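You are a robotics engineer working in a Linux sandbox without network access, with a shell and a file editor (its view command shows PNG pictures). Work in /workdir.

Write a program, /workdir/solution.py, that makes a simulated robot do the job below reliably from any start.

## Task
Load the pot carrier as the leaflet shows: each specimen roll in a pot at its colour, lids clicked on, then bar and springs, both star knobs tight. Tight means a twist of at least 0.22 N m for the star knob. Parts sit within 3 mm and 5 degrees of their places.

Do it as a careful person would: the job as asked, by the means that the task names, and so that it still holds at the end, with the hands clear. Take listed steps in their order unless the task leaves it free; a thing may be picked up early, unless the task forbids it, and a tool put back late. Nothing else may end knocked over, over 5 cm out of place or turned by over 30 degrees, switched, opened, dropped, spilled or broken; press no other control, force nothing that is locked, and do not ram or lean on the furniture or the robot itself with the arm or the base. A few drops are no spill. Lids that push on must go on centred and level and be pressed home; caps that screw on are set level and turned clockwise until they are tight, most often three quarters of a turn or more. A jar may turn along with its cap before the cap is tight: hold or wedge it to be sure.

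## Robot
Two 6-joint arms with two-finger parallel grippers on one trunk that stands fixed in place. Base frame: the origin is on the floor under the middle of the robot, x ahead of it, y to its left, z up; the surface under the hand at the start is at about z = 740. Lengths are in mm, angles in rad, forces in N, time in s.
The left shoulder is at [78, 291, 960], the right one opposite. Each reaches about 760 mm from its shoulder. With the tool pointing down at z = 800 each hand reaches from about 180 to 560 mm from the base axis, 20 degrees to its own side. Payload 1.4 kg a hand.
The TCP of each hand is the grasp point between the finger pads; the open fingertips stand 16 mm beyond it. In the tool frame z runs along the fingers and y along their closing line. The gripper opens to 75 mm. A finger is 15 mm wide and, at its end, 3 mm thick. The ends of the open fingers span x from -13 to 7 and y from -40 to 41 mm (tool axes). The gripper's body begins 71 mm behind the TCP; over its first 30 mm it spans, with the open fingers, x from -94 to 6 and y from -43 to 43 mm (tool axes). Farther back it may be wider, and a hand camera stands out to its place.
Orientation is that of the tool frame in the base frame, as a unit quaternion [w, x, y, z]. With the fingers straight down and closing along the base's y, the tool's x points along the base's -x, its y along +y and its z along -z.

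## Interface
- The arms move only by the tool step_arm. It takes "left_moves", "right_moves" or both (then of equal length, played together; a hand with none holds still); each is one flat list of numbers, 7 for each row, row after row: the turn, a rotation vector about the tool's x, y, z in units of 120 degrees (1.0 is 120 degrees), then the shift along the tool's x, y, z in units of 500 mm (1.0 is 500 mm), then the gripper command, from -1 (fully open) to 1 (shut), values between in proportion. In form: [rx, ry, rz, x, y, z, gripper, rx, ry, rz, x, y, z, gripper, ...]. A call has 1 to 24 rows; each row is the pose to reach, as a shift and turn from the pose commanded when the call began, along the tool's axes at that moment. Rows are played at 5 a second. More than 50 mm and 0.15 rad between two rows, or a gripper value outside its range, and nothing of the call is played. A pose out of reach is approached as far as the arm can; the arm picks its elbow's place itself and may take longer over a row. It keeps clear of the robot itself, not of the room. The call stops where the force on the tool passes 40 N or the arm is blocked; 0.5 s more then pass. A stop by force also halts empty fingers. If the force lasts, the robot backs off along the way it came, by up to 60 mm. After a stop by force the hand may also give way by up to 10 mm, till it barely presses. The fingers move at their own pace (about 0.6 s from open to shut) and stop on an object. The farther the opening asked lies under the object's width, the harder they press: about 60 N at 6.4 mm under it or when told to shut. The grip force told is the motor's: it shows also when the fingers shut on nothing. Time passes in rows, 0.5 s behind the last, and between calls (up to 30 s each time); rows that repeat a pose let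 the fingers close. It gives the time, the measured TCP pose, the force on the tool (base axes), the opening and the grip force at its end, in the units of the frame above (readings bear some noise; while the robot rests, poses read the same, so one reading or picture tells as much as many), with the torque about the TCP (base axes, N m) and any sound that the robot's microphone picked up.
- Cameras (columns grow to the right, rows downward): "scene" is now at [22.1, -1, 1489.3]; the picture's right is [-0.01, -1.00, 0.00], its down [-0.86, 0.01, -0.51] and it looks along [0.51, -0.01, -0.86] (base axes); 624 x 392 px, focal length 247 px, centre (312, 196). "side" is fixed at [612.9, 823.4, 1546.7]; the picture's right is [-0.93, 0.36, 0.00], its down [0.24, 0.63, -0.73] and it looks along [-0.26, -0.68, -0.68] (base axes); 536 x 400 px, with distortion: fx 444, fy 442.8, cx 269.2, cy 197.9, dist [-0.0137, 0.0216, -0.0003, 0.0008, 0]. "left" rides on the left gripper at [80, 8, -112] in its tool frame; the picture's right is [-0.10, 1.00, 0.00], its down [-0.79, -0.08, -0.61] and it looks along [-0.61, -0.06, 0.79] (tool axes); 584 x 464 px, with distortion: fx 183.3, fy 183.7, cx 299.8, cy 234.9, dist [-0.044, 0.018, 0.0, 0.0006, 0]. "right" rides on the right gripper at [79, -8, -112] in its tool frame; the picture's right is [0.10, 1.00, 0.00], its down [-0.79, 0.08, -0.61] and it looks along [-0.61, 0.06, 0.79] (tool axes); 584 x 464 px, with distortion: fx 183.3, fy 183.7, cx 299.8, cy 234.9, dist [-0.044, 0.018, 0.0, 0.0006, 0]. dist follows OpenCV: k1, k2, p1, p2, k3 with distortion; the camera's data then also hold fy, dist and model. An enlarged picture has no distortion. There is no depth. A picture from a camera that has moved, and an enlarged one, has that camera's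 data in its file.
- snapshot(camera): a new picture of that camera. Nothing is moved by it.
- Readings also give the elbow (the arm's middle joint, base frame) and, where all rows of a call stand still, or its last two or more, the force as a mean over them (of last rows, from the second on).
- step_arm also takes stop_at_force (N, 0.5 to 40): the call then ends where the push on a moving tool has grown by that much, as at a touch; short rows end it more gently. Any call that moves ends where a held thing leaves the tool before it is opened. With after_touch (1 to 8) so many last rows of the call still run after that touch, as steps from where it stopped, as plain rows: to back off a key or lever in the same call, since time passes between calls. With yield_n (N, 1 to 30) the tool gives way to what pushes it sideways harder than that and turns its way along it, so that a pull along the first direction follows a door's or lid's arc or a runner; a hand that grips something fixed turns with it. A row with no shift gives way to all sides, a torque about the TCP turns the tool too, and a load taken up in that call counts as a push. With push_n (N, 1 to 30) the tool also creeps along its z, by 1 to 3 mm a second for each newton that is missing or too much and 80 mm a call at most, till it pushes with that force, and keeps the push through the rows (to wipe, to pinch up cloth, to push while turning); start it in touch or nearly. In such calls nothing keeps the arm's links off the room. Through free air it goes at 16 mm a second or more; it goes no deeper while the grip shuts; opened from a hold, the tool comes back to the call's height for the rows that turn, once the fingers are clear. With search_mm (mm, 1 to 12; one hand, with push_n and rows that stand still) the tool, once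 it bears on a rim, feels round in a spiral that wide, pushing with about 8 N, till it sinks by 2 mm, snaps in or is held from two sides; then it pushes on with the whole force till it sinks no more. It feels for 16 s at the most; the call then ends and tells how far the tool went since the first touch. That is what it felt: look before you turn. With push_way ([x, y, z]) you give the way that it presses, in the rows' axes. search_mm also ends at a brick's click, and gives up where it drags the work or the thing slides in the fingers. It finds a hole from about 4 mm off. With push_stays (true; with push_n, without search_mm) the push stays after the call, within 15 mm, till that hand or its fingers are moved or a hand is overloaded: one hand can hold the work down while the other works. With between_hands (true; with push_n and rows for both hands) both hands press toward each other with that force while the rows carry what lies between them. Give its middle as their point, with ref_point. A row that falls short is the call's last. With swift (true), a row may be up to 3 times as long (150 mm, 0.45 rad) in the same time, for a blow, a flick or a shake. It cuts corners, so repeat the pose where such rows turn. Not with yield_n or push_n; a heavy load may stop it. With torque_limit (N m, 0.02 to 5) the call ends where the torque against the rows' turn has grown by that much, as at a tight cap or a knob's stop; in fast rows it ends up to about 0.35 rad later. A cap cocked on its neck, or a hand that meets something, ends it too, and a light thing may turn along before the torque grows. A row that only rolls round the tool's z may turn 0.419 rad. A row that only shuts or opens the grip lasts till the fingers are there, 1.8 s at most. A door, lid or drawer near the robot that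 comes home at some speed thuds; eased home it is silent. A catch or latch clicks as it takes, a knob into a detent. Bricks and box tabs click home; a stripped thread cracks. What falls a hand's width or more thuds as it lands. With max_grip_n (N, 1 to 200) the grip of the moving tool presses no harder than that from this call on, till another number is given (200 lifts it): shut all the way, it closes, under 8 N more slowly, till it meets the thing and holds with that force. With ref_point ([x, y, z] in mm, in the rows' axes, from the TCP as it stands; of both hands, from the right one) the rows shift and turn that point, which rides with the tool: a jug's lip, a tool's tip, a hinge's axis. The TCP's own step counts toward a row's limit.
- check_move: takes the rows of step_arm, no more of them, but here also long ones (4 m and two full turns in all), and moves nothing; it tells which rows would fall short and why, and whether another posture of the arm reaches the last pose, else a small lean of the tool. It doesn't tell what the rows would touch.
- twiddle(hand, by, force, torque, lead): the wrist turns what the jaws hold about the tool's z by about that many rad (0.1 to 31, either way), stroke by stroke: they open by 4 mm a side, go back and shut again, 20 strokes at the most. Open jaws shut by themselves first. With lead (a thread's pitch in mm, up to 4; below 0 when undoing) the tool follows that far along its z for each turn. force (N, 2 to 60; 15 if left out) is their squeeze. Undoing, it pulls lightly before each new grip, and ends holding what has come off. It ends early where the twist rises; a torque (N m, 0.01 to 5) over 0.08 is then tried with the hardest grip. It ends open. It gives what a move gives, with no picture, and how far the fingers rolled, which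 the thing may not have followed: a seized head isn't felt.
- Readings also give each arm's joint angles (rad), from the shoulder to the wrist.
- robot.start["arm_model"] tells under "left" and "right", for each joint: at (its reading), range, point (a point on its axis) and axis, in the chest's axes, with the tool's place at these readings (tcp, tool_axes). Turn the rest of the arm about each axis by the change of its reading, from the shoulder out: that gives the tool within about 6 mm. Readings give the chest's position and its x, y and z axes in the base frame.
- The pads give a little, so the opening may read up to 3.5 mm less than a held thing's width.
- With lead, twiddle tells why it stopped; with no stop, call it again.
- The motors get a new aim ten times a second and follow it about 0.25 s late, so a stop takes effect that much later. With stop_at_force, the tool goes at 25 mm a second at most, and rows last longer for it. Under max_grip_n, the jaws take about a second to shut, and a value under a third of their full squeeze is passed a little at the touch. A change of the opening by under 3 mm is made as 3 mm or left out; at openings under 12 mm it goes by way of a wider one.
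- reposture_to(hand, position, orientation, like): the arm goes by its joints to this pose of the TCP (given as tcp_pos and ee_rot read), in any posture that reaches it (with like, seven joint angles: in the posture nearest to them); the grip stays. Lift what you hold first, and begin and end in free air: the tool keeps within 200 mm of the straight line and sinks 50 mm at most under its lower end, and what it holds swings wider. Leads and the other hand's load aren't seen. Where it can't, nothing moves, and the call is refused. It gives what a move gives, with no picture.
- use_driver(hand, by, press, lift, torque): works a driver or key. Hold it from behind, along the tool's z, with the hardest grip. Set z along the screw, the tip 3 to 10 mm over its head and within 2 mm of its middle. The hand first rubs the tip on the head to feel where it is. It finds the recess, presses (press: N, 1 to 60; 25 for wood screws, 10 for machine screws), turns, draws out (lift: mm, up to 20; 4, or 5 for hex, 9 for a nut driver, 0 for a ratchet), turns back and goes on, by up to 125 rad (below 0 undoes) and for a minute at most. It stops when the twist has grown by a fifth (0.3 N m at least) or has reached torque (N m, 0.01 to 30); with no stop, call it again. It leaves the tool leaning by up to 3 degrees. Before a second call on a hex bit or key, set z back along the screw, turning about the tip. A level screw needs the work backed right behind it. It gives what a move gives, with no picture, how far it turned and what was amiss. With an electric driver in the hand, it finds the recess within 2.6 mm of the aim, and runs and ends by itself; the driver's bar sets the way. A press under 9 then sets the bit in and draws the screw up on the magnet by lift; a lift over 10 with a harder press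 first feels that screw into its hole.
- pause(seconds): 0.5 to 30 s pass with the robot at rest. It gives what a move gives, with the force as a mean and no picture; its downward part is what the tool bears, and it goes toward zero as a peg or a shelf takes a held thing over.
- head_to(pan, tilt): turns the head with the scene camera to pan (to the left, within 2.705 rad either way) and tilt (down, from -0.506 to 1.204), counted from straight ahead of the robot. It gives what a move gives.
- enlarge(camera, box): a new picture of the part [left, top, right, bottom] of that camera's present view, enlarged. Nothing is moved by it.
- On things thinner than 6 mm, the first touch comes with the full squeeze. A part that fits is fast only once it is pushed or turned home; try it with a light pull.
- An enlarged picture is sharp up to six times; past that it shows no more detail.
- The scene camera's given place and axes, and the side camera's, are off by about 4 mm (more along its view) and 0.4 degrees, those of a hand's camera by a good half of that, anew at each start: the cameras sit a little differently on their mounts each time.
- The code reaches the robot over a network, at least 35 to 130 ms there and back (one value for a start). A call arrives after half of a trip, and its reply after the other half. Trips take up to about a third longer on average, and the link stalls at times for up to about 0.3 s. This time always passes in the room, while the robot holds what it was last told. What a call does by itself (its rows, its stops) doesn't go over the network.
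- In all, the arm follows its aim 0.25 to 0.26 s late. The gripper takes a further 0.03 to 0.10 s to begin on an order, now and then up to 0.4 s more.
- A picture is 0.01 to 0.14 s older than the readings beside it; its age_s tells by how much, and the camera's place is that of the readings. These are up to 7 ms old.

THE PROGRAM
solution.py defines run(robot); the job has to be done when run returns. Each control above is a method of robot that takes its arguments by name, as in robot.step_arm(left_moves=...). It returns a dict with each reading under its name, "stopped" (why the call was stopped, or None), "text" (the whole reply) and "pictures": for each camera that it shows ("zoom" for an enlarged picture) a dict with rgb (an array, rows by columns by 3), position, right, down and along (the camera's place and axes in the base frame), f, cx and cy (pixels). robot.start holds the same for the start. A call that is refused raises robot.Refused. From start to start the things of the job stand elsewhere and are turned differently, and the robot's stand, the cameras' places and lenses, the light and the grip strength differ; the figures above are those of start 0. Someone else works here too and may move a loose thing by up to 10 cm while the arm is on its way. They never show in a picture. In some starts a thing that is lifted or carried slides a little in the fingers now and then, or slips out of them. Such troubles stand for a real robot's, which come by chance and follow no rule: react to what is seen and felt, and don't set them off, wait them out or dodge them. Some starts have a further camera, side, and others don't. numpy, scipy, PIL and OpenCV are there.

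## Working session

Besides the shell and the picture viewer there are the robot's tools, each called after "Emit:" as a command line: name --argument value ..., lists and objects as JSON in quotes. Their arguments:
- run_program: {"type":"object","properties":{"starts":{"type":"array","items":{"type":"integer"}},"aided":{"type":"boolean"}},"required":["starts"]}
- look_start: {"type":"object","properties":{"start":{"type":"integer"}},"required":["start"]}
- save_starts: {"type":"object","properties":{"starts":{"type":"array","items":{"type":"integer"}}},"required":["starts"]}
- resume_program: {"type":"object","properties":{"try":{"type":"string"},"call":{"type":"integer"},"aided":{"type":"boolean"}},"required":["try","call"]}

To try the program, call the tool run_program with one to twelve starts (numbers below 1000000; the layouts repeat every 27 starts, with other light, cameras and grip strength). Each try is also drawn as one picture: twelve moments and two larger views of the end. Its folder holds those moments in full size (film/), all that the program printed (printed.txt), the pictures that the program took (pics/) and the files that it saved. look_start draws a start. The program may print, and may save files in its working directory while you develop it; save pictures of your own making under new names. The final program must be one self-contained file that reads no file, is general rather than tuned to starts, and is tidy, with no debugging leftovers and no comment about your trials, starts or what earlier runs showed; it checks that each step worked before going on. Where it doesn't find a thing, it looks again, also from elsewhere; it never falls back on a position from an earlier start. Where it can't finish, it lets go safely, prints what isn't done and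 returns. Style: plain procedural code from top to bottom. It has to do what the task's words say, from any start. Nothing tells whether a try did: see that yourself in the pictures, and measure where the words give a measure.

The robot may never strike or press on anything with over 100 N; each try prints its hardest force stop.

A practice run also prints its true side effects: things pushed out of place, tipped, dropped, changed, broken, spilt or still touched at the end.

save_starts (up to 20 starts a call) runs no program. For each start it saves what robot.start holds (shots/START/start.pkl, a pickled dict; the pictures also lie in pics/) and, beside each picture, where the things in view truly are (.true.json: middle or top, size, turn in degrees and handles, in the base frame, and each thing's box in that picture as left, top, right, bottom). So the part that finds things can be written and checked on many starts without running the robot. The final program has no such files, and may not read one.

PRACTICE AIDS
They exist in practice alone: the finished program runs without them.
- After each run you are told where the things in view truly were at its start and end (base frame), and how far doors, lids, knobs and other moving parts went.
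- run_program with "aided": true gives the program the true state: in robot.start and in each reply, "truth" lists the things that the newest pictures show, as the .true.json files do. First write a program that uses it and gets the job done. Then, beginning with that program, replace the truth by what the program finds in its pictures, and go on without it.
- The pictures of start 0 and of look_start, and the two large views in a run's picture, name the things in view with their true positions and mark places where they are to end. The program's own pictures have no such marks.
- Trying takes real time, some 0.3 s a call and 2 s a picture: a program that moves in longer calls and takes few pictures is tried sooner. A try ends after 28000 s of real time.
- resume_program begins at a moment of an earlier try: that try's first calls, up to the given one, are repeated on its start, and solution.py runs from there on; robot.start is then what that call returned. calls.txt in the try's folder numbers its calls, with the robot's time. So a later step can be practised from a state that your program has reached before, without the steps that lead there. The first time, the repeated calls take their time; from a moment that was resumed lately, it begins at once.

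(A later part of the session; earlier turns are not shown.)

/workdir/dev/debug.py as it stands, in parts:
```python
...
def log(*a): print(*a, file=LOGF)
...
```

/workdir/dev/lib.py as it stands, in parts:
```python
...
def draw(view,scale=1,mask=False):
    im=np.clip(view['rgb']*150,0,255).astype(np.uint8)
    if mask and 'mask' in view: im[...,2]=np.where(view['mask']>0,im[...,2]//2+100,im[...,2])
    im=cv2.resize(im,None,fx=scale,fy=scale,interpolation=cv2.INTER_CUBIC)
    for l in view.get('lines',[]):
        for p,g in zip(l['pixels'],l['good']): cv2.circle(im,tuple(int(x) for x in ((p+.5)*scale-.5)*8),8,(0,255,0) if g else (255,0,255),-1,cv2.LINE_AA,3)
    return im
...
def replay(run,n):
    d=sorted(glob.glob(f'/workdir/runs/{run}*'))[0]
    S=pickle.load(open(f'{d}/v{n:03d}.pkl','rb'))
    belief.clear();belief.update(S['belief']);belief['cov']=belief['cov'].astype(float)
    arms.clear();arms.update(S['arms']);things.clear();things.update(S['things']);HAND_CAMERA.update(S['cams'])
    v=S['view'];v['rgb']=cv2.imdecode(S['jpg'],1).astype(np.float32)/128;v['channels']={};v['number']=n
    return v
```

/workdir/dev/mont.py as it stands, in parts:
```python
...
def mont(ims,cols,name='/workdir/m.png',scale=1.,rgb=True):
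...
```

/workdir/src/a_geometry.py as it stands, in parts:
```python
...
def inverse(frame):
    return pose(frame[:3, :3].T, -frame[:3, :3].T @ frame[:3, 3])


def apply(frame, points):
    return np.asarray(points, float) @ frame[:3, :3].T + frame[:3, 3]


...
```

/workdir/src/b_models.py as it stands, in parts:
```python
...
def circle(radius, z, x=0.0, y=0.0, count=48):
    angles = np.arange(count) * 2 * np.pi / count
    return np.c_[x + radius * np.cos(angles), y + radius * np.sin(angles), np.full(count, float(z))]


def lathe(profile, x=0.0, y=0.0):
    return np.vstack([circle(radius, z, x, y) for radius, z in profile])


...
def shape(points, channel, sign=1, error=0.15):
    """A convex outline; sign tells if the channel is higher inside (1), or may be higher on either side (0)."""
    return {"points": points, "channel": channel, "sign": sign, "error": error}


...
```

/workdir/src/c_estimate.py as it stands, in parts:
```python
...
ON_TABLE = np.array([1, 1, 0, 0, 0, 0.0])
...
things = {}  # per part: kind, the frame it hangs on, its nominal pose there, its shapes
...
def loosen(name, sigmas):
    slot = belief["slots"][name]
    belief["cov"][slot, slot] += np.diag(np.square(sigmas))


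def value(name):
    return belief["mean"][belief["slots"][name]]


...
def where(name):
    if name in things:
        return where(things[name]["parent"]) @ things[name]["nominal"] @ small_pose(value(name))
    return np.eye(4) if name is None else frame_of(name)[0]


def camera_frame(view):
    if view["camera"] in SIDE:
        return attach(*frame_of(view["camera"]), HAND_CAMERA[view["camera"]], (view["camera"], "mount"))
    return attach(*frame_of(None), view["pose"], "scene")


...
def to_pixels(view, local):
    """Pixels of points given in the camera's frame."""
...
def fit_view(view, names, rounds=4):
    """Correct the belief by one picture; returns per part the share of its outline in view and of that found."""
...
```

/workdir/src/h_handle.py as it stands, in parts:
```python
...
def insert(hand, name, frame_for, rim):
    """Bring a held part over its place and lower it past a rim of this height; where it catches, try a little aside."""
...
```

```bash
cd /workdir && cat > dev/knoblog.py <<'E'
import re,sys,glob,numpy as np,cv2
d=sorted(glob.glob(f'/workdir/runs/{sys.argv[1]}*'))[0]
K=[];
for l in open(d+'/log.txt'):
    if 'strokes' in l: K.append([])
    if l.startswith('   turn'):
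        K[-1].append([float(x) for x in re.findall(r'-?\d+\.?\d*(?:e-?\d+)?',l)])
for k in K:
    k=np.array(k);print(k.shape)
    np.set_printoptions(precision=2,suppress=True,linewidth=200)
    print(k[::max(1,len(k)//45)]);print(k[-25:])
E
python3 dev/knoblog.py 015
```

```text
(608, 15)
[[   3.      0.5     1.17    0.77    0.02   -0.29    0.28   -1.45   -0.09    0.01   -0.12    0.05   -0.06    0.01   35.1 ]
 [  48.      0.7     0.61    1.13   -0.76   -0.54    0.56   -0.65    0.01    0.08   -0.21   -0.05    0.04    0.02   35.1 ]
 [  93.      0.5     0.93    1.22    0.41   -0.05   -0.06   -1.82   -0.03    0.02   -0.1    -0.01    0.06    0.04   34.8 ]
 [ 138.      0.7     0.99    0.65    0.15   -0.25    0.11   -1.49   -0.      0.01   -0.11   -0.15   -0.07    0.07   34.8 ]
 [ 182.      0.3     0.82    0.68   -0.42   -0.21   -0.24   -1.72    0.09   -0.03    0.     -0.19   -0.02    0.     34.8 ]
 [ 227.      0.8     0.36    0.88   -0.75   -0.22    0.1    -1.23    0.07    0.03   -0.21   -0.09    0.25    0.02   34.8 ]
 [ 272.      1.      1.33    1.03    0.91    0.13    0.02   -2.09    0.04   -0.04   -0.18   -0.23   -0.26    0.01   34.5 ]
 [ 316.      0.8     1.2     0.1     0.92    0.1     0.02   -2.23    0.07   -0.04   -0.12   -0.31    0.      0.03   34.5 ]
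 [ 361.      1.1     0.66    0.04    0.54   -0.33    0.53   -1.52    0.06    0.03   -0.3    -0.14    0.29    0.08   34.5 ]
 [ 406.      0.3     0.43    0.73   -0.21   -0.33   -0.14   -1.04   -0.03    0.09   -0.02   -0.04   -0.08    0.03   34.8 ]
 [ 450.      0.7     0.83   -0.12   -0.62   -0.68    0.43   -0.72   -0.03    0.05   -0.15   -0.18    0.01    0.08   34.5 ]
 [ 495.      0.9     0.46    1.04   -0.87   -0.43    0.35   -1.11    0.03    0.02   -0.19   -0.14    0.13    0.01   34.5 ]
 [ 540.      0.      0.61    0.96   -1.16   -0.08   -0.05   -1.68   -0.05   -0.04    0.01   -0.02   -0.12    0.05   34.5 ]
 [ 584.      0.4    -0.29    1.05   -0.11    0.05   -0.04   -1.75   -0.01    0.02   -0.06   -0.03    0.02    0.05   34.8 ]
 [ 629.      0.2    -0.19    1.73   -0.49   -0.04   -0.51   -1.75    0.09   -0.      0.04   -0.06   -0.14    0.03   34.8 ]
 [ 674.      0.7     0.24    1.84   -0.82   -0.1    -0.31   -1.74    0.07   -0.01   -0.1    -0.1    -0.12    0.05   34.8 ]
 [ 718.      0.6     0.11    0.54   -0.83    0.09    0.03   -1.74    0.02   -0.05   -0.15   -0.02   -0.12    0.04   35.1 ]
 [ 763.      0.9    -0.01    0.99   -1.17   -0.31    0.23   -1.13   -0.01    0.01   -0.16   -0.08    0.01    0.07   35.1 ]
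 [ 808.      0.5     0.1     1.7    -1.3    -0.24   -0.24   -1.39    0.08    0.     -0.04   -0.03    0.21    0.03   34.8 ]
 [ 853.      0.3    -0.03    2.17   -1.61    0.03   -0.63   -1.95    0.07   -0.04    0.01    0.      0.      0.06   34.8 ]
 [ 897.      0.5    -0.46    0.5    -1.28    0.1     0.11   -1.67    0.01   -0.04   -0.11   -0.11   -0.03    0.05   35.1 ]
 [ 942.      0.8    -0.58    1.28   -0.97   -0.22    0.19   -1.24    0.02    0.03   -0.15   -0.09    0.18    0.05   35.1 ]
 [ 987.      0.3     0.44    2.89   -1.6     0.13   -1.01   -2.35    0.06   -0.08    0.1     0.14   -0.07    0.03   35.1 ]
 [1031.      0.6     0.51    1.09   -0.27   -0.05    0.07   -1.66   -0.05    0.02   -0.12    0.02    0.04    0.06   34.8 ]
 [1076.      0.5     0.37   -0.51   -0.55   -0.03    0.41   -1.69   -0.05   -0.03   -0.13   -0.03   -0.06    0.03   34.8 ]
 [1121.      0.3     0.6     0.93   -0.73    0.35   -0.47   -2.7    -0.05   -0.14    0.03   -0.08   -0.03   -0.02   34.8 ]
 [1165.      0.5    -0.4    -0.47   -0.98   -0.02    0.25   -1.94   -0.06   -0.08   -0.08   -0.08   -0.05    0.01   34.8 ]
 [1210.      0.6     0.8     1.16   -0.59   -0.52    0.06   -1.03   -0.06    0.04   -0.1     0.02   -0.02    0.02   34.5 ]
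 [1255.      0.8     0.72    0.28   -1.14   -0.79    0.57   -0.58    0.04    0.03   -0.17   -0.14    0.01    0.04   34.5 ]
 [1299.      0.8     0.53    1.23   -1.3    -0.33    0.09   -1.12    0.09    0.03   -0.21   -0.01    0.26    0.04   34.5 ]
 [1344.      0.3     0.93    1.43    0.55   -0.15   -0.19   -1.78   -0.02    0.01   -0.04    0.01    0.04    0.05   34.5 ]
 [1389.      0.5     0.68    1.05    0.43   -0.13    0.2    -1.61   -0.08    0.04   -0.11   -0.12    0.15    0.03   34.5 ]
 [1434.      0.6     0.77    1.18    0.28   -0.11    0.14   -1.67   -0.03    0.02   -0.13   -0.01    0.17   -0.01   34.5 ]
 [1478.      0.      0.55    0.69   -0.48   -0.5    -0.41   -0.72    0.01    0.07    0.08   -0.04   -0.03    0.01   34.8 ]
 [1523.      0.6     1.15    0.94   -0.78   -0.67   -0.15   -0.9     0.05   -0.01   -0.05   -0.06   -0.15    0.07   34.8 ]
 [1568.      0.4     1.07    1.06   -1.03   -0.54   -0.13   -1.17    0.1    -0.01   -0.02    0.03    0.12    0.04   34.8 ]
 [1612.      0.3     0.69    0.99   -1.47   -0.21   -0.2    -1.4     0.1    -0.     -0.05   -0.06    0.05    0.07   34.8 ]
 [1657.      0.7     0.41    0.43    0.24    0.43    0.41   -2.42   -0.07   -0.03   -0.19   -0.11    0.03    0.04   34.8 ]
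 [1702.      0.7     0.27    0.69   -0.      0.2     0.11   -2.09   -0.03   -0.03   -0.12   -0.03   -0.09    0.04   34.8 ]
 [1746.     -0.1     0.57    1.29   -0.17    0.21   -0.82   -2.52    0.06   -0.07    0.12    0.01   -0.06    0.07   34.8 ]
 [1791.     -0.4     0.94    1.63    0.46   -0.7    -0.81   -0.92    0.05    0.05    0.21    0.22    0.23    0.02   35.1 ]
 [1836.      0.7     1.37    0.77    0.18   -0.61    0.14   -1.02   -0.03    0.05   -0.11    0.01   -0.09    0.03   35.1 ]
 [1880.      0.4     1.22    0.56   -0.08   -0.05   -0.04   -2.     -0.01   -0.06   -0.06   -0.15   -0.1     0.03   35.1 ]
 [1925.      0.7     0.53    0.8    -0.39   -0.15   -0.01   -1.71    0.03   -0.01   -0.16   -0.05    0.32    0.03   35.1 ]
 [1970.      0.7    -0.32    0.63   -2.08    0.11    0.2    -1.62   -0.01   -0.07   -0.18   -0.13   -0.24    0.04   35.1 ]
 [2015.      0.2    -0.12    1.56   -2.12   -0.08   -0.48   -1.69    0.06   -0.09    0.05   -0.02    0.07    0.08   35.1 ]
 [2059.      0.      0.26    2.14   -2.56   -0.03   -0.64   -1.69    0.03   -0.07    0.11    0.     -0.17    0.08   35.1 ]]
[[2008.      0.4    -0.33    1.3    -2.25   -0.26   -0.22   -1.3     0.05   -0.06   -0.01   -0.04    0.04    0.08   35.1 ]
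 [2011.      0.3    -0.44    0.96   -2.23   -0.13   -0.17   -1.48    0.03   -0.07   -0.01   -0.1     0.1     0.03   35.1 ]
 [2015.      0.2    -0.12    1.56   -2.12   -0.08   -0.48   -1.69    0.06   -0.09    0.05   -0.02    0.07    0.08   35.1 ]
 [2018.      0.4    -0.16    1.67   -2.17    0.06   -0.4    -1.86    0.02   -0.1     0.01    0.01   -0.01    0.03   35.1 ]
 [2021.      0.1    -0.19    1.74   -2.31   -0.04   -0.59   -1.75    0.06   -0.1     0.07   -0.01    0.09    0.07   35.1 ]
 [2025.      0.6    -0.41    1.47   -2.29   -0.21    0.02   -1.24   -0.02   -0.04   -0.07   -0.08    0.1     0.08   35.1 ]
 [2028.      0.6    -0.36    1.78   -2.38   -0.32    0.01   -1.06    0.     -0.02   -0.08   -0.14    0.23    0.01   35.1 ]
 [2032.      0.3    -0.11    1.68   -2.29   -0.16   -0.24   -1.42    0.     -0.06   -0.     -0.21    0.03    0.06   35.1 ]
 [2035.      0.6    -0.11    1.9    -2.32   -0.3    -0.12   -1.18    0.03   -0.03   -0.06    0.03    0.07    0.02   35.1 ]
 [2039.      0.1    -0.12    1.75   -2.63   -0.13   -0.39   -1.46    0.01   -0.07    0.05   -0.16   -0.04    0.11   35.1 ]
 [2042.      0.3    -0.19    1.79   -2.65   -0.19   -0.25   -1.3     0.02   -0.05    0.     -0.19    0.04   -0.01   35.1 ]
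 [2045.      0.     -0.18    2.26   -2.53   -0.06   -0.72   -1.61    0.07   -0.06    0.11    0.03    0.02    0.07   35.1 ]
 [2049.      0.3    -0.1     2.36   -2.53   -0.06   -0.55   -1.57    0.03   -0.06    0.04    0.04    0.04    0.02   35.1 ]
 [2052.     -0.2     0.06    2.33   -2.57    0.21   -1.13   -2.25    0.05   -0.12    0.23    0.05   -0.17    0.01   35.1 ]
 [2056.     -0.1     0.15    2.32   -2.62    0.02   -0.84   -1.79    0.05   -0.08    0.16    0.03   -0.16    0.     35.1 ]
 [2059.      0.      0.26    2.14   -2.56   -0.03   -0.64   -1.69    0.03   -0.07    0.11    0.     -0.17    0.08   35.1 ]
 [2063.      0.3     0.26    2.25   -2.59   -0.12   -0.47   -1.48    0.04   -0.05    0.03    0.04    0.02    0.02   35.1 ]
 [2066.      0.3     0.12    2.21   -2.57   -0.1    -0.37   -1.43    0.02   -0.05    0.     -0.02    0.      0.01   35.1 ]
 [2070.      0.1     0.15    2.37   -2.68   -0.03   -0.6    -1.61    0.04   -0.06    0.08    0.03    0.05    0.01   35.1 ]
 [2073.     -0.      0.37    2.44   -2.77   -0.02   -0.71   -1.72    0.04   -0.07    0.12   -0.01    0.09    0.05   35.1 ]
 [2076.     -0.2     0.21    2.41   -2.8     0.07   -0.87   -2.01    0.06   -0.09    0.18   -0.02   -0.17    0.02   35.1 ]
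 [2080.      0.      0.49    2.32   -2.79   -0.07   -0.52   -1.55    0.03   -0.06    0.08    0.      0.01    0.05   35.1 ]
 [2083.      0.3     0.37    2.54   -2.85   -0.09   -0.45   -1.45    0.02   -0.05    0.     -0.01    0.09    0.04   35.1 ]
 [2087.      0.      0.43    2.64   -2.82   -0.02   -0.73   -1.76    0.07   -0.06    0.1     0.04    0.02    0.03   35.1 ]
 [2090.     -0.1    -0.2     1.76   -2.77    0.05   -0.5    -1.75    0.05   -0.06    0.11   -0.06   -0.13    0.06   35.1 ]]
(637, 15)
[[   3.      0.6    -0.29   -1.99    0.49   -0.34    0.59   -1.13   -0.16    0.02   -0.14   -0.07   -0.05    0.     34.8 ]
 [  52.      0.1    -0.31   -1.56    0.21   -0.17    0.36   -1.53   -0.07    0.01   -0.05    0.06   -0.11    0.04   34.5 ]
 [ 100.      0.3     0.24   -0.43   -0.01   -0.29    0.18   -1.3    -0.08    0.02   -0.08   -0.25    0.34    0.03   34.5 ]
 [ 148.      0.6     0.65    0.39   -2.61   -0.29    0.19   -0.99   -0.07   -0.05   -0.13    0.07    0.06    0.04   34.8 ]
 [ 196.      0.1     1.77    0.14   -2.71   -0.42    0.08   -1.05   -0.04   -0.05   -0.04    0.05    0.      0.06   34.8 ]
 [ 244.      0.2     1.86   -1.61   -3.04   -0.7     0.47   -0.6    -0.13   -0.06   -0.1     0.     -0.03    0.03   34.8 ]
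 [ 292.      0.2     0.12   -1.54   -3.28   -0.41    0.32   -0.65   -0.08   -0.04   -0.08    0.21   -0.19   -0.02   34.5 ]
 [ 340.      0.4     0.77   -1.74   -0.21   -0.04    0.48   -2.38    0.     -0.07   -0.1     0.04   -0.05    0.04   34.8 ]
 [ 388.      0.3    -0.12   -1.9    -0.15    0.      0.57   -2.39   -0.05   -0.09   -0.09   -0.07   -0.2     0.02   34.8 ]
 [ 437.      0.1    -0.56   -1.6    -0.44   -0.05    0.52   -2.08   -0.09   -0.08   -0.05    0.01   -0.01    0.02   34.8 ]
 [ 485.      0.3    -0.56   -0.28   -0.86   -0.05    0.35   -2.17   -0.09   -0.11   -0.07    0.33   -0.24    0.     34.8 ]
 [ 533.      0.6    -0.2     0.32   -0.72   -0.16    0.13   -1.06   -0.07    0.02   -0.1    -0.07    0.1     0.02   34.8 ]
 [ 581.      0.5     0.74   -0.38   -0.97   -0.31    0.22   -1.09   -0.07    0.     -0.1     0.     -0.1     0.05   34.8 ]
 [ 629.      0.3     1.11   -0.81   -1.     -0.36    0.24   -1.24   -0.06   -0.01   -0.07   -0.03    0.01    0.02   34.8 ]
 [ 677.      0.5     0.92   -1.37   -1.2    -0.44    0.49   -1.43   -0.1    -0.06   -0.13    0.     -0.03    0.04   34.8 ]
 [ 725.      0.8    -0.74   -0.02   -1.59   -0.21    0.1    -1.14   -0.04   -0.01   -0.15    0.1    -0.22    0.01   34.8 ]
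 [ 773.      0.4     0.28   -1.49   -1.2    -0.21    0.44   -1.41   -0.06   -0.03   -0.1    -0.02    0.17   -0.01   34.8 ]
 [ 822.      0.2    -0.2    -1.06   -1.42   -0.14    0.31   -1.47   -0.06   -0.04   -0.06    0.04    0.06    0.04   34.8 ]
 [ 870.      0.5    -0.2    -0.88   -1.72   -0.34    0.41   -1.17   -0.13   -0.06   -0.13    0.17   -0.15    0.03   34.8 ]
 [ 918.      0.2    -0.18   -0.34   -1.5    -0.36    0.36   -1.2    -0.16   -0.07   -0.1     0.03    0.01    0.03   34.8 ]
 [ 966.      0.1    -0.12   -0.84   -0.54   -0.06    0.1    -1.5     0.01    0.02   -0.02   -0.09    0.3     0.07   34.8 ]
 [1014.      0.3    -0.49   -1.76   -0.67   -0.15    0.45   -1.42   -0.08   -0.02   -0.08   -0.08    0.04    0.05   34.8 ]
 [1062.      0.4    -0.76   -1.07   -0.86   -0.03    0.26   -1.71   -0.03   -0.03   -0.07    0.27    0.05    0.02   34.8 ]
 [1110.      0.1    -0.47   -0.49   -1.13   -0.13    0.13   -1.32   -0.05   -0.01   -0.03    0.03    0.07    0.04   34.8 ]
 [1159.      0.4     0.1    -1.12   -0.86   -0.14    0.28   -1.4    -0.02    0.     -0.08    0.07   -0.27   -0.01   34.8 ]
 [1207.      0.2    -0.69   -1.25   -1.13   -0.18    0.21   -0.84   -0.05    0.04   -0.05    0.05    0.13    0.05   34.8 ]
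 [1255.      0.4    -1.32   -1.13   -1.52   -0.11    0.11   -0.78   -0.03    0.05   -0.07   -0.1     0.07    0.07   34.8 ]
 [1303.      0.3    -1.2     1.24   -1.35    0.11   -0.34   -1.31    0.04    0.02   -0.03    0.07   -0.03    0.04   34.8 ]
 [1351.      0.5     0.17    0.49    0.42    0.13   -0.08   -2.27    0.06    0.     -0.07    0.19   -0.14    0.04   35.1 ]
 [1399.      0.3     0.1    -1.53    0.41   -0.03    0.42   -2.17   -0.03   -0.04   -0.07   -0.05    0.16    0.02   35.1 ]
 [1447.      0.1    -0.61   -0.83   -0.29   -0.03    0.19   -1.61   -0.04   -0.     -0.02    0.13   -0.08    0.02   35.1 ]
 [1495.      0.3    -0.68   -0.57    0.11   -0.      0.24   -1.99   -0.04   -0.03   -0.07    0.02   -0.03    0.03   35.1 ]
 [1544.      0.5    -0.28    0.34   -0.1    -0.06    0.16   -2.06   -0.04   -0.05   -0.09    0.05   -0.35   -0.03   35.1 ]
 [1592.      0.1     0.52   -0.97   -2.5    -0.5     0.33   -0.25   -0.13   -0.     -0.04    0.04    0.02    0.03   35.1 ]
 [1640.      0.3     0.26   -1.29   -2.75   -0.45    0.31   -0.39   -0.09   -0.     -0.09    0.01    0.12    0.03   35.1 ]
 [1688.     -0.1     0.11   -0.99   -2.84   -0.34    0.24   -0.74   -0.09   -0.04   -0.02    0.15   -0.1     0.05   35.1 ]
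 [1736.      0.2     0.04   -1.11   -3.2    -0.4     0.23   -0.56   -0.08   -0.03   -0.08    0.19   -0.36    0.06   35.1 ]
 [1784.      0.2     0.76   -1.59    0.64   -0.18    0.4    -1.79   -0.05   -0.     -0.05    0.01    0.27    0.01   34.8 ]
 [1832.      0.2    -0.2    -1.03    0.19   -0.09    0.21   -1.54   -0.03    0.02   -0.05    0.04    0.09    0.04   34.8 ]
 [1880.      0.4    -0.65   -0.45    0.09   -0.08    0.1    -1.45   -0.03    0.03   -0.08   -0.01   -0.06    0.08   34.8 ]
 [1929.      0.4    -0.68    0.02   -0.24   -0.      0.06   -1.79   -0.01   -0.01   -0.07    0.09   -0.06    0.02   34.8 ]
 [1977.      0.1     0.07   -0.39   -1.54   -0.18    0.12   -1.15   -0.03   -0.01   -0.02    0.04    0.01    0.05   34.8 ]
 [2025.      0.1     0.39   -0.65   -1.66   -0.25    0.13   -1.02   -0.03    0.     -0.03    0.14    0.2     0.06   34.8 ]
 [2073.     -0.      0.22   -0.87   -2.26   -0.27    0.13   -0.88   -0.04   -0.01   -0.01    0.01   -0.03    0.04   34.8 ]
 [2121.     -0.2     0.13   -0.97   -2.17   -0.25    0.19   -1.01   -0.06   -0.02   -0.01    0.01    0.07    0.01   34.5 ]
 [2169.      0.4     0.35   -0.16    3.16    0.13    0.36   -3.07   -0.07   -0.05   -0.1    -0.12    0.27    0.07   34.2 ]]
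[[2107.     -0.     -0.39   -0.09   -2.42   -0.15   -0.09   -0.82   -0.01    0.01   -0.01    0.17    0.03    0.08   34.5 ]
 [2111.     -0.1     0.2    -1.52   -1.89   -0.25    0.38   -1.33   -0.08   -0.06   -0.02    0.28   -0.26    0.02   34.5 ]
 [2114.     -0.1     0.24   -1.09   -2.18   -0.2     0.24   -1.31   -0.04   -0.05   -0.01    0.23   -0.25    0.02   34.5 ]
 [2118.      0.1     0.26   -1.23   -2.07   -0.31    0.37   -1.24   -0.09   -0.06   -0.06    0.16   -0.17    0.07   34.5 ]
 [2121.     -0.2     0.13   -0.97   -2.17   -0.25    0.19   -1.01   -0.06   -0.02   -0.01    0.01    0.07    0.01   34.5 ]
 [2125.      0.2    -0.01   -0.71   -2.16   -0.24    0.12   -1.02   -0.03   -0.01   -0.06   -0.01    0.04    0.05   34.5 ]
 [2128.     -0.1    -0.     -1.41   -2.34   -0.32    0.34   -0.96   -0.1    -0.04   -0.03    0.07   -0.11    0.02   34.5 ]
 [2131.     -0.1    -0.05   -1.26   -2.33   -0.24    0.22   -0.97   -0.05   -0.02   -0.01   -0.05    0.13    0.05   34.5 ]
 [2135.     -0.2    -0.21   -0.54   -2.22   -0.11    0.02   -1.12   -0.01   -0.01    0.02    0.02    0.08    0.03   34.5 ]
 [2138.      0.1     0.16   -0.47   -2.03   -0.14    0.04   -1.31    0.01   -0.02   -0.03    0.04    0.      0.04   34.5 ]
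 [2142.      0.3    -0.01   -1.11   -2.3    -0.29    0.31   -1.17   -0.07   -0.05   -0.08   -0.02   -0.11    0.05   34.5 ]
 [2145.     -0.3    -0.33   -0.91   -2.38   -0.04    0.1    -1.35   -0.     -0.04    0.04    0.08   -0.3     0.05   34.5 ]
 [2149.      0.     -0.19   -0.93   -2.48   -0.13    0.17   -1.29   -0.02   -0.05   -0.02    0.11   -0.37    0.02   34.5 ]
 [2152.     -0.2    -0.22   -0.91   -2.29   -0.14    0.14   -1.18   -0.03   -0.03    0.01    0.02    0.07    0.04   34.5 ]
 [2155.      0.2    -0.52   -0.71   -2.36   -0.13    0.19   -1.31   -0.04   -0.05   -0.05    0.05   -0.18    0.03   34.5 ]
 [2159.     -0.     -0.47   -0.79   -2.46   -0.15    0.18   -1.18   -0.05   -0.05   -0.02    0.04   -0.4     0.06   34.5 ]
 [2162.      0.1    -1.07    0.05   -2.56    0.05   -0.13   -1.15    0.03   -0.01    0.01    0.07   -0.15    0.09   34.5 ]
 [2166.      0.5    -0.81    0.12   -2.36   -0.12    0.06   -1.28   -0.03   -0.05   -0.1     0.     -0.07    0.04   34.5 ]
 [2169.      0.4     0.35   -0.16    3.16    0.13    0.36   -3.07   -0.07   -0.05   -0.1    -0.12    0.27    0.07   34.2 ]
 [2173.      0.5     0.22    0.07    2.95    0.15    0.31   -2.99   -0.06   -0.04   -0.11   -0.01    0.08    0.05   34.2 ]
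 [2176.      0.9     0.39   -0.27    2.85    0.05    0.51   -2.77   -0.1    -0.04   -0.19    0.      0.06    0.08   34.2 ]
 [2180.      1.3     0.58   -0.8     3.35    0.11    0.78   -3.32   -0.12   -0.09   -0.28    0.02    0.02    0.16   34.2 ]
 [2183.      1.3     0.5    -0.48    3.33    0.17    0.57   -3.3    -0.06   -0.06   -0.26   -0.02    0.09    0.17   34.2 ]
 [2186.      1.9     0.56   -0.49    3.24    0.07    0.78   -3.02   -0.11   -0.06   -0.37    0.01   -0.18    0.24   34.2 ]
 [2190.      2.4     0.61   -0.86    3.14   -0.01    0.97   -2.8    -0.15   -0.05   -0.46   -0.01   -0.09    0.29   34.2 ]]
```

View /workdir/runs/015_start15/film.png

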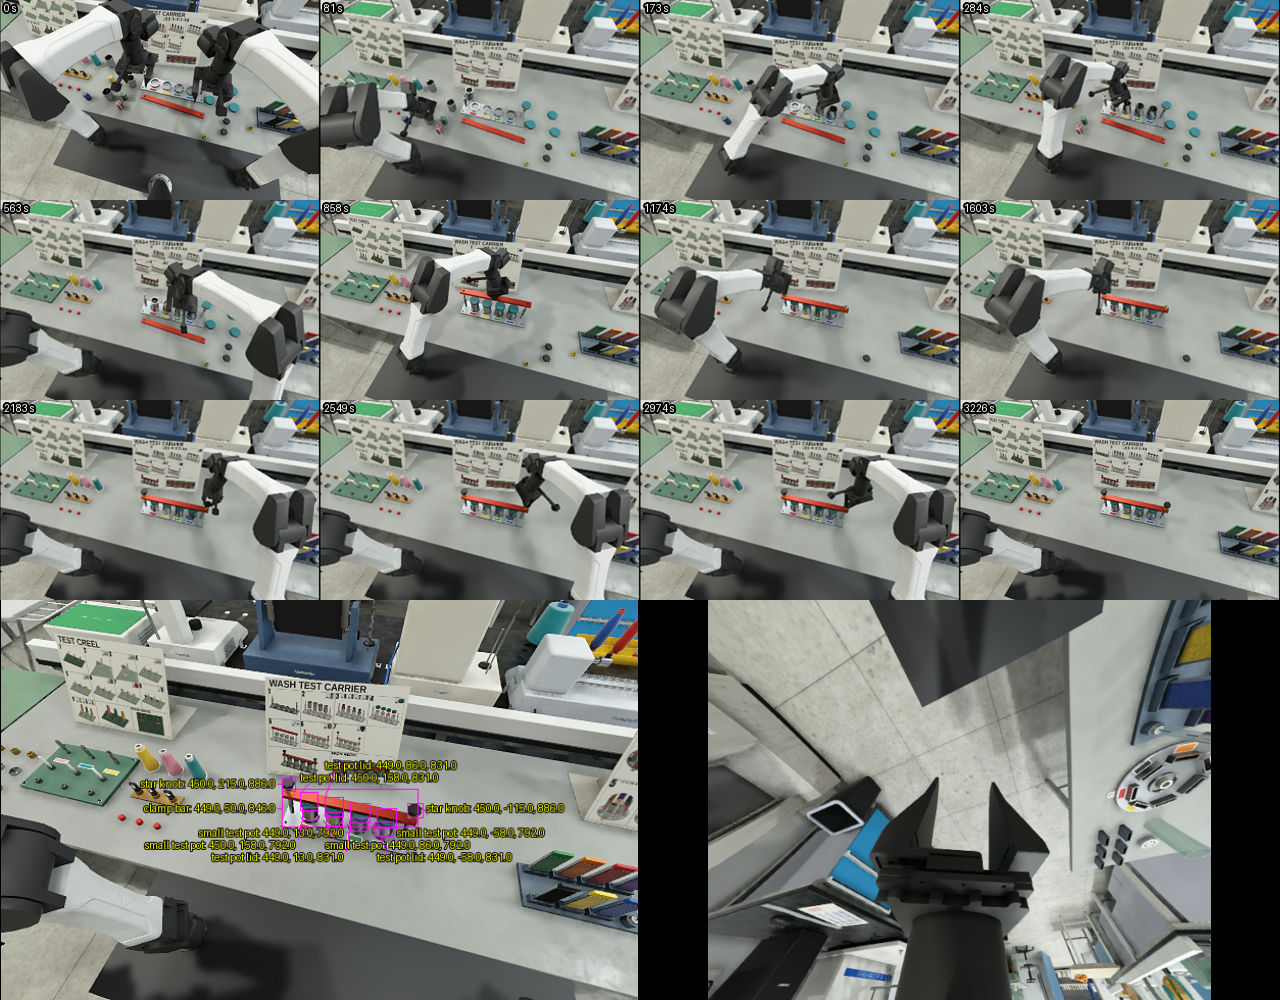

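```bash
cd /workdir && sed -n 313,413p runs/015_start15/log.txt | cut -c1-230; awk 'NR>414' runs/015_start15/log.txt | grep -v "^   turn" | grep "settle" | awk '{printf "%s/%s ", $2,$3}'; ls runs/015_start15/pics | tail -40 | tr '\n' ' '; grep -n "^ *58[0-9]\|^ *7[0-9]0 " runs/015_start15/calls.txt | cut -c1-100 | head -30
```

```text
checkpoint lids 803.4
bar plan 1.5 ('left', array([ 0., 24.,  0.]))
   way 0.5 [[448.0, -74.0, 883.0], [397.0, -104.0, 991.0], [-54.0, -495.0, 1019.0], [-54.0, -495.0, 1019.0]]
   way 0.45 [[-50.0, 493.0, 1017.0], [-50.0, 493.0, 1017.0], [345.0, 41.0, 893.0], [345.0, 41.0, 857.0]]
   look 183 {}
   look 185 {}
   settle 4 0.38
   look 186 {}
   call 597 t 846.5 left 6 {'max_grip_n': 60} F [-1.6, 1.8, -0.1] M [-0.06, 0.07, -0.05] w 27.6 54.1 None []
   mass 0.382
   way 0.46 [[344.0, 23.0, 774.0], [344.0, 23.0, 918.0], [455.0, 41.0, 922.0], [455.0, 41.0, 922.0]]
   look 187 {}
   settle 2 0.6
   look 188 {}
   in hand [-0.41  0.01 -0.19] [0.02 0.34 0.04] miss 1.0
   settle 6 1.71
   peck 0 45.0 [-0.5   0.16 38.43]
   down [-0.5   0.66 -0.6 ]
   look 193 {'lid 1': (0.56, 0.95), 'lid 4': (0.48, 0.83)}
placed bar True True [0. 0. 0. 0. 0. 0.]
fetch spring 2 [ 206.13 -170.78] 0.73 left 10 0 None
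   way 0.43 [[455.0, 54.0, 897.0], [455.0, 54.0, 897.0], [203.0, -162.0, 857.0], [203.0, -162.0, 857.0]]
   look 195 {'spring 2': (1.0, 1.0)}
   look 197 {'spring 2': (1.0, 0.97)}
   settle 0 1.48
   look 199 {'spring 2': (1.0, 0.95)}
   settle 1 0.84
   call 632 t 891.5 left 6 {'max_grip_n': 15} F [-0.4, -0.2, -1.1] M [0.0, -0.01, -0.01] w 16.8 12.8 None []
   mass -0.012
   yaw 0 0.6800000000000002
   way 0.42 [[206.0, -171.0, 778.0], [206.0, -171.0, 850.0], [460.0, 201.0, 924.0], [460.0, 201.0, 924.0]]
   look 201 {'spring 2': (0.44, 0.96)}
   settle 3 0.94
   look 203 {'spring 2': (0.45, 0.96)}
   in hand [-0.31 -0.01 -0.49] [-0.   -0.14  0.  ] miss 1.11
   settle 5 0.29
   peck 0 31.0 [-2.34  0.05 27.74]
   settle 2 0.81
   look 205 {'spring 2': (0.45, 0.98)}
   in hand [-0.33 -0.02 -0.48] [-0.   -0.14  0.  ] miss 1.85
   settle 2 0.41
   look 207 {'spring 2': (0.45, 0.98)}
   in hand [-0.33 -0.02 -0.47] [-0.01 -0.14  0.  ] miss 1.04
   settle 6 0.81
   peck 1 31.0 [ 0.85 -1.52 22.73]
   down [ 0.99 -1.6  -2.97]
   look 209 {'lid 2': (0.46, 0.89), 'spring 2': (0.9, 0.97)}
placed spring 2 True True [-0.17 -0.65  0.06  0.    0.    0.  ]
fetch spring 1 [ 302.02 -398.82] 2.37 right 0 96 None
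   way 0.47 [[455.0, 200.0, 914.0], [455.0, 200.0, 950.0], [-54.0, 495.0, 1019.0], [-54.0, 495.0, 1019.0]]
   way 0.75 [[-55.0, -494.0, 1021.0], [-19.0, -434.0, 1021.0], [237.0, -372.0, 856.0], [302.0, -399.0, 856.0]]
   look 211 {'spring 1': (1.0, 1.0)}
   look 213 {'spring 1': (1.0, 1.0)}
   settle 1 0.96
   look 215 {'spring 1': (1.0, 1.0)}
   settle 1 0.48
   call 687 t 974.5 right 6 {'max_grip_n': 15} F [-0.1, 0.3, -0.1] M [0.0, -0.05, 0.01] w 17.1 14.7 None []
   mass -0.071
   yaw 60 1.30900397333164
   way 0.87 [[303.0, -401.0, 779.0], [238.0, -374.0, 869.0], [385.0, -157.0, 925.0], [449.0, -129.0, 925.0]]
   look 217 {'spring 1': (0.4, 0.98)}
   settle 4 0.76
   look 219 {'spring 1': (0.4, 1.0)}
   in hand [ 0.79 -0.08  1.37] [0.02 0.62 0.  ] miss 1.56
   settle 6 0.58
   look 221 {'spring 1': (0.4, 1.0)}
   in hand [ 0.76 -0.1   1.45] [0.02 0.69 0.  ] miss 1.51
   settle 6 2.34
   look 223 {'spring 1': (0.4, 1.0)}
   in hand [ 0.73 -0.12  1.51] [0.03 0.75 0.  ] miss 2.75
   settle 6 1.16
   peck 0 31.0 [-0.69  0.34 23.61]
   down [-0.96  0.29  0.29]
   look 225 {'spring 1': (0.9, 0.97)}
placed spring 1 True True [-0.69  0.   -0.23  0.    0.    0.  ]
checkpoint springs 1025.6
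fetch knob 2 [ 310.23 -274.88] 1.33 left 40 24 None
   way 0.5 [[450.0, -132.0, 919.0], [376.0, -164.0, 1009.0], [-54.0, -495.0, 1019.0], [-54.0, -495.0, 1019.0]]
   way 0.49 [[-53.0, 494.0, 1017.0], [-53.0, 494.0, 1017.0], [278.0, -234.0, 982.0], [286.0, -252.0, 856.0]]
   look 227 {'knob 1': (1.0, 0.9), 'knob 2': (1.0, 0.83)}
   look 229 {'knob 1': (1.0, 0.68), 'knob 2': (1.0, 0.81)}
   settle 0 1.49
   look 231 {'knob 1': (0.92, 0.56), 'knob 2': (1.0, 0.8)}
   settle 2 0.88
   call 749 t 1071.6 left 6 {'max_grip_n': 35} F [-0.5, -0.1, 1.0] M [0.01, -0.01, 0.01] w 35.1 31.2 None []
   mass 0.011
   yaw 0 0.0
   way 0.45 [[304.0, -270.0, 774.0], [300.0, -261.0, 900.0], [453.0, 203.0, 924.0], [453.0, 203.0, 924.0]]
   settle 5 0.89
   look 233 {'spring 2': (0.9, 1.0), 'knob 2': (0.65, 0.68)}
   in hand [0.03 0.   0.38] [-0.01 -0.4   0.  ] miss 2.13
   settle 1 0.58
   look 235 {'spring 2': (0.9, 1.0), 'knob 2': (0.65, 0.65)}
   in hand [0.02 0.01 0.56] [-0.02 -0.72  0.  ] miss 0.74
   knob down 10 [-3.16  0.21  7.45] [ 0.58  0.24 -0.9  -0.1  -0.02 -0.06]
   knob down 8 [-1.49 -0.82  7.18] [ 0.29  0.54 -0.78 -0.12  0.03 -0.09]
   knob down 6 [ 0.35 -0.88  6.06] [ 0.11  0.49 -0.91 -0.12 -0.01 -0.08]
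   knob down 4 [ 1.19 -0.42  3.2 ] [-0.49  0.63 -0.09 -0.17  0.01 -0.11]
   knob down 2 [ 1.21 -0.53  3.15] [ 0.15  0.53 -1.12 -0.17  0.02 -0.11]
   knob down 0 [1.65 0.47 3.04] [ 0.86 -0.09 -2.45 -0.1  -0.03 -0.06]
   knob down -2 [1.66 0.36 3.18] [ 1.66 -0.22 -3.73 -0.11 -0.04 -0.06]
4/0.36 2/0.63 2/0.65 2/0.85 1/0.57 2/0.73 0/0.4 1/0.34 0/0.51 6/1.03 3/0.76 3/0.79 6/1.0 1/0.34 1/1.57 1/0.42 3/0.7 3/0.89 3/0.45 5/0.71 1/0.58 6/1.45 3/0.89 4/0.99 6/0.67 3/0.43 6/1.19 4/1.03 760_right.json 760_right.png 761_zoom.json 761_zoom.png 770_right.json 770_right.png 771_zoom.json 771_zoom.png 784_right.json 784_right.png 785_zoom.json 785_zoom.png 794_left.json 794_left.png 795_zoom.json 795_zoom.png 797_left.json 797_left.png 798_zoom.json 798_zoom.png 800_left.json 800_left.png 801_zoom.json 801_zoom.png 813_left.json 813_left.png 814_zoom.json 814_zoom.png 816_left.json 816_left.png 817_zoom.json 817_zoom.png 825_zoom.json 825_zoom.png 862_zoom.json 862_zoom.png 918_zoom.json 918_zoom.png 974_zoom.json 974_zoom.png 580:580 803.7 s enlarge
581:581 810.3 s step_arm
582:582 815.8 s step_arm
583:583 820.2 s step_arm
584:584 825.7 s step_arm
585:585 831.2 s step_arm
586:586 835.0 s step_arm
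587:587 835.1 s snapshot
588:588 835.3 s enlarge
589:589 837.5 s step_arm
700:700 994.5 s enlarge
710:710 1003.5 s step_arm
720:720 1012.1 s step_arm
730:730 1025.6 s step_arm
740:740 1061.8 s snapshot
750:750 1071.6 s step_arm
760:760 1090.1 s enlarge
770:770 1099.0 s step_arm
780:780 1109.9 s step_arm
790:790 1122.2 s step_arm
```

```bash
cd /workdir && cat dev/mont.py && python3 - <<'E'
import sys,cv2,glob
sys.path.insert(0,'dev')
from mont import mont
d='runs/015_start15/'
fs=sorted(glob.glob(d+'pics/*zoom.png'),key=lambda f:int(f.split('/')[-1].split('_')[0]))
print([f.split('/')[-1] for f in fs[-45:]])
ims=[cv2.imread(d+f'f{n}.jpg') for n in (229,231,235)]+[cv2.imread(d+'pics/'+n+'_zoom.png') for n in('817','825','862')]
mont(ims,3,rgb=False,scale=.9)
E
```

```text
import cv2,numpy as np
def mont(ims,cols,name='/workdir/m.png',scale=1.,rgb=True):
    ims=[cv2.resize(i,None,fx=scale,fy=scale,interpolation=cv2.INTER_AREA if scale<1 else cv2.INTER_CUBIC) if scale!=1 else i for i in ims]
    H=max(i.shape[0] for i in ims);W=max(i.shape[1] for i in ims)
    rows=(len(ims)+cols-1)//cols
    out=np.zeros((rows*H,cols*W,3),np.uint8)
    for k,i in enumerate(ims):
        if i.ndim==2: i=np.dstack([i]*3)
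        out[k//cols*H:k//cols*H+i.shape[0],k%cols*W:k%cols*W+i.shape[1]]=i
    cv2.imwrite(name,out[...,::-1] if rgb else out)
['738_zoom.png', '746_zoom.png', '752_zoom.png', '761_zoom.png', '771_zoom.png', '785_zoom.png', '795_zoom.png', '798_zoom.png', '801_zoom.png', '814_zoom.png', '817_zoom.png', '825_zoom.png', '862_zoom.png', '918_zoom.png', '974_zoom.png', '1030_zoom.png', '1085_zoom.png', '1140_zoom.png', '1194_zoom.png', '1249_zoom.png', '1303_zoom.png', '1364_zoom.png', '1421_zoom.png', '1477_zoom.png', '1538_zoom.png', '1592_zoom.png', '1598_zoom.png', '1606_zoom.png', '1609_zoom.png', '1613_zoom.png', '1623_zoom.png', '1631_zoom.png', '1674_zoom.png', '1746_zoom.png', '1820_zoom.png', '1888_zoom.png', '1964_zoom.png', '2036_zoom.png', '2108_zoom.png', '2183_zoom.png', '2255_zoom.png', '2329_zoom.png', '2402_zoom.png', '2415_zoom.png', '2420_zoom.png']
```

View /workdir/m.png

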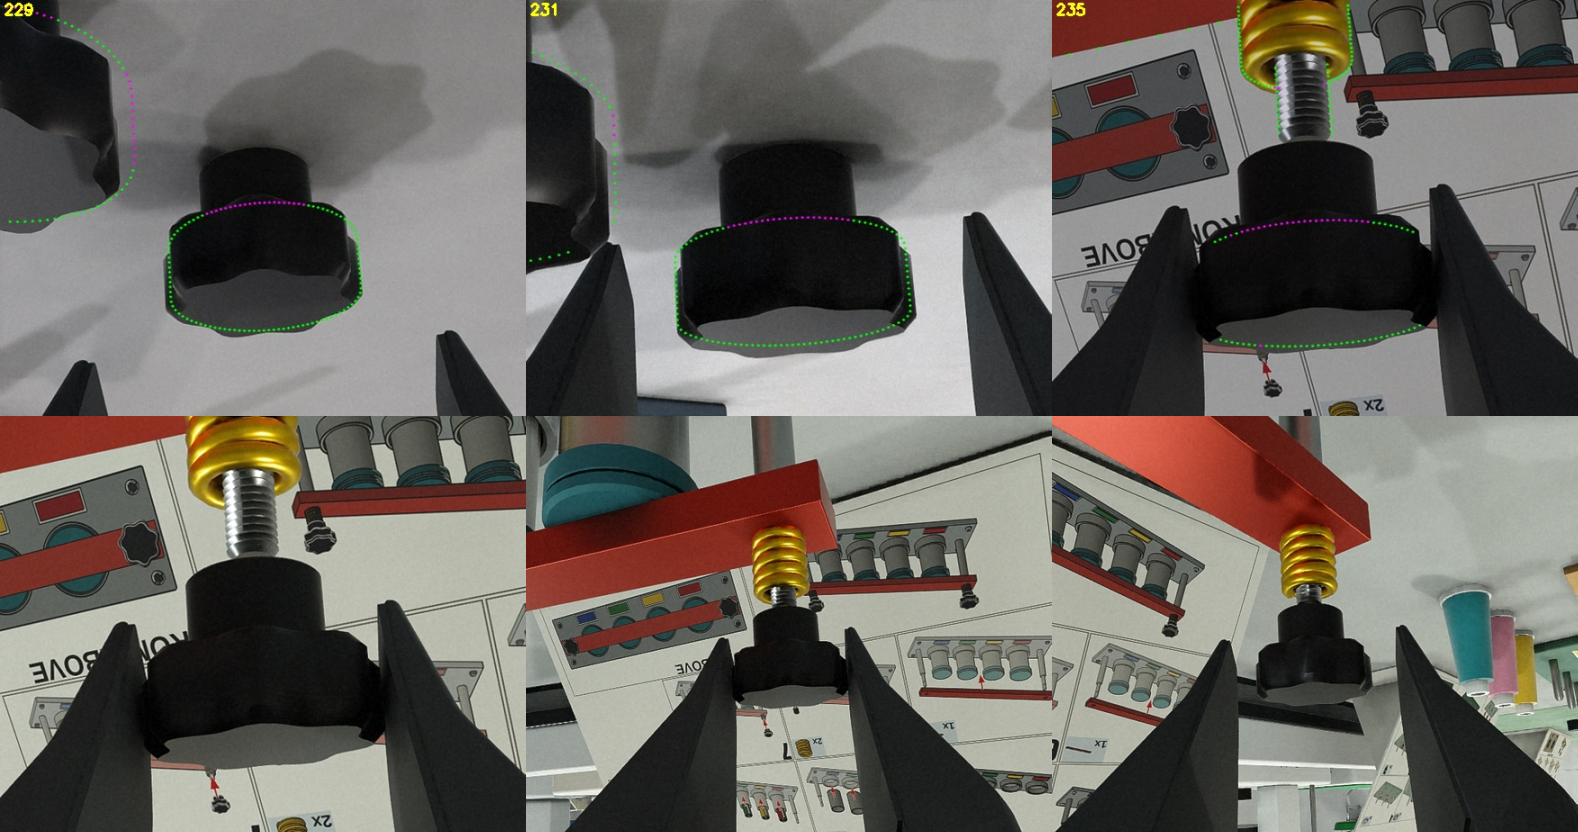

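```bash
cd /workdir && cat > dev/hub.py <<'E'
from lib import *
from scipy.optimize import least_squares
import lib
# fit star knob shape to silhouettes
def sil(view):
    g=cv2.GaussianBlur(view['rgb'].mean(2),(0,0),.7)
    return g
out=[]
for n in (229,231):
    v=replay('015',n);fit_view(v,list(things));cam=camera_frame(v)[0]
    T=where('knob 2');print(T[:3,3])
    im=np.clip(v['rgb']*190,0,255).astype(np.uint8);im=cv2.resize(im,None,fx=2,fy=2,interpolation=cv2.INTER_CUBIC)
    for r,z,c in((10.8,0,(255,0,0)),(10.8,12,(0,255,0)),(18,12.5,(0,128,255)),(18,23.5,(255,255,0)),(15,25,(255,0,255))):
        P=to_pixels(v,apply(inverse(cam),apply(T,circle(r,z,count=90))))
        for p in P: cv2.circle(im,tuple(int(x) for x in ((p+.5)*2-.5)*8),8,c,-1,cv2.LINE_AA,3)
    out.append(im[200:850,250:950])
mont(out,2)
E
cd dev && python3 hub.py
```

```text
[ 309.77 -276.31  740.  ]
[ 309.93 -276.04  740.  ]
```

View /workdir/m.png

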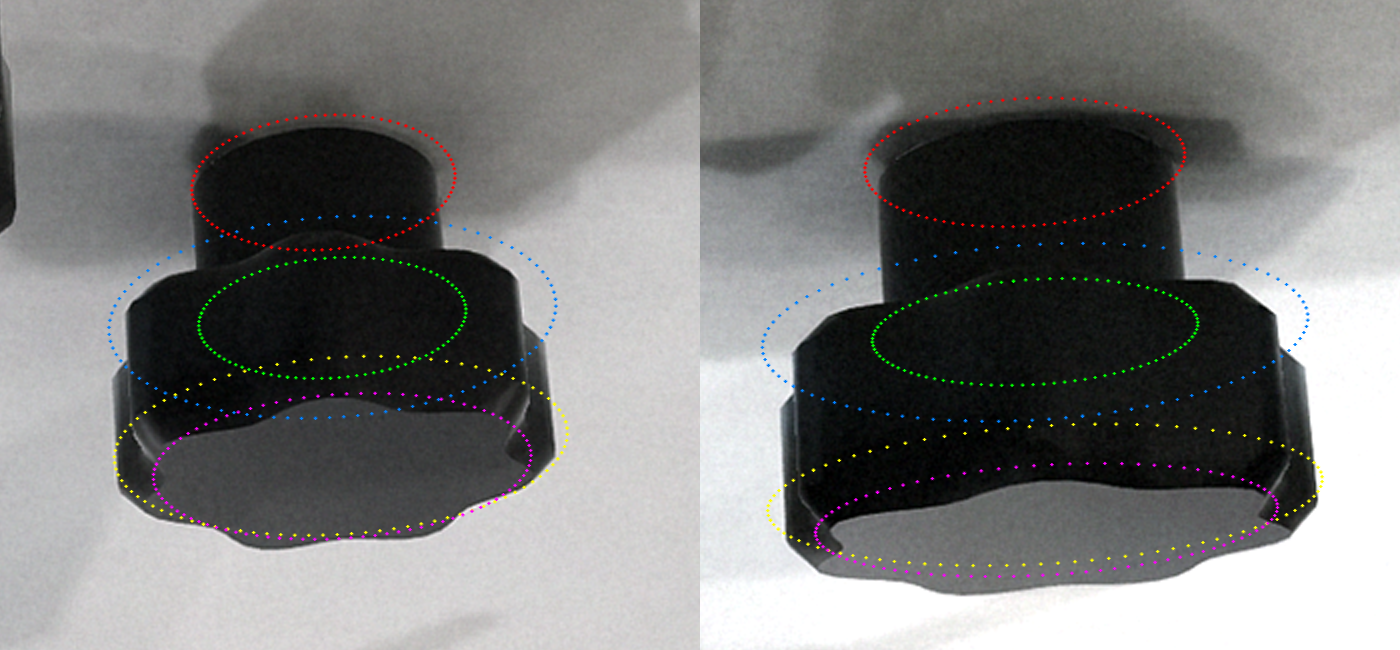

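```bash
cd /workdir && cat > dev/hub.py <<'E'
from lib import *
out=[]
for n,name in ((229,'knob 2'),(231,'knob 2'),(233,'knob 2'),(235,'knob 2'),(252,'knob 1'),(254,'knob 1'),(256,'knob 1'),(258,'knob 1')):
    v=replay('015',n)
    for k in ('knob 1','knob 2'):
        things[k]['shapes']=[shape(lathe([(15.5,12.3),(16.7,13.8),(16.7,23.7),(15.6,25)]),'dark',1,.8),shape(lathe([(9.9,0),(9.9,12)]),'dark',1,.15)]
    if things[name]['parent'] is None: loosen(name,ON_TABLE*1.5)
    else: loosen(name,[.6,.25,.6,.006,.015,0])
    s=fit_view(v,list(things))
    for l in v['lines']:
        if l['thing']==name:
            mm=l['offset']*l['depth']/v['focal'][0];g=l['good']
            print(n,where(name)[:3,3],value(name)[:3],s[name],g.sum(),'%.2f %.2f'%(mm[g].mean(),mm[g].std()))
    out.append(draw(v))
mont(out,4,scale=.7)
E
cd dev && python3 hub.py
```

```text
229 [ 309.75 -277.35  740.  ] [-3.84 -6.39  0.  ] (1.0, np.float64(0.8090909090909091)) 89 0.25 0.48
229 [ 309.75 -277.35  740.  ] [-3.84 -6.39  0.  ] (1.0, np.float64(0.8090909090909091)) 47 0.17 0.10
231 [ 310.88 -276.11  740.  ] [-2.71 -5.15  0.  ] (1.0, np.float64(0.8)) 88 0.44 0.48
231 [ 310.88 -276.11  740.  ] [-2.71 -5.15  0.  ] (1.0, np.float64(0.8)) 34 0.21 0.10
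233 [461.63 200.67 890.52] [ 0.16 -0.14  0.81] (0.6454545454545455, np.float64(0.6901408450704225)) 49 0.03 0.31
233 [461.63 200.67 890.52] [ 0.16 -0.14  0.81] (0.6454545454545455, np.float64(0.6901408450704225)) 62 0.14 0.10
235 [460.4  200.6  888.46] [ 0.09 -0.15  0.89] (0.6454545454545455, np.float64(0.6901408450704225)) 49 0.18 0.56
235 [460.4  200.6  888.46] [ 0.09 -0.15  0.89] (0.6454545454545455, np.float64(0.6901408450704225)) 62 0.16 0.10
254 [ 251.09 -263.5   740.  ] [-4.04 -2.58  0.  ] (1.0, np.float64(0.9363636363636364)) 103 -0.41 0.93
254 [ 251.09 -263.5   740.  ] [-4.04 -2.58  0.  ] (1.0, np.float64(0.9363636363636364)) 8 0.18 0.15
256 [ 250.82 -263.29  740.  ] [-4.31 -2.37  0.  ] (1.0, np.float64(0.9272727272727272)) 102 -0.06 0.85
256 [ 250.82 -263.29  740.  ] [-4.31 -2.37  0.  ] (1.0, np.float64(0.9272727272727272)) 3 -0.33 0.12
258 [ 250.67 -263.16  740.  ] [-4.47 -2.23  0.  ] (1.0, np.float64(0.9272727272727272)) 102 0.26 0.88
258 [ 250.67 -263.16  740.  ] [-4.47 -2.23  0.  ] (1.0, np.float64(0.9272727272727272)) 1 -0.45 0.00
```

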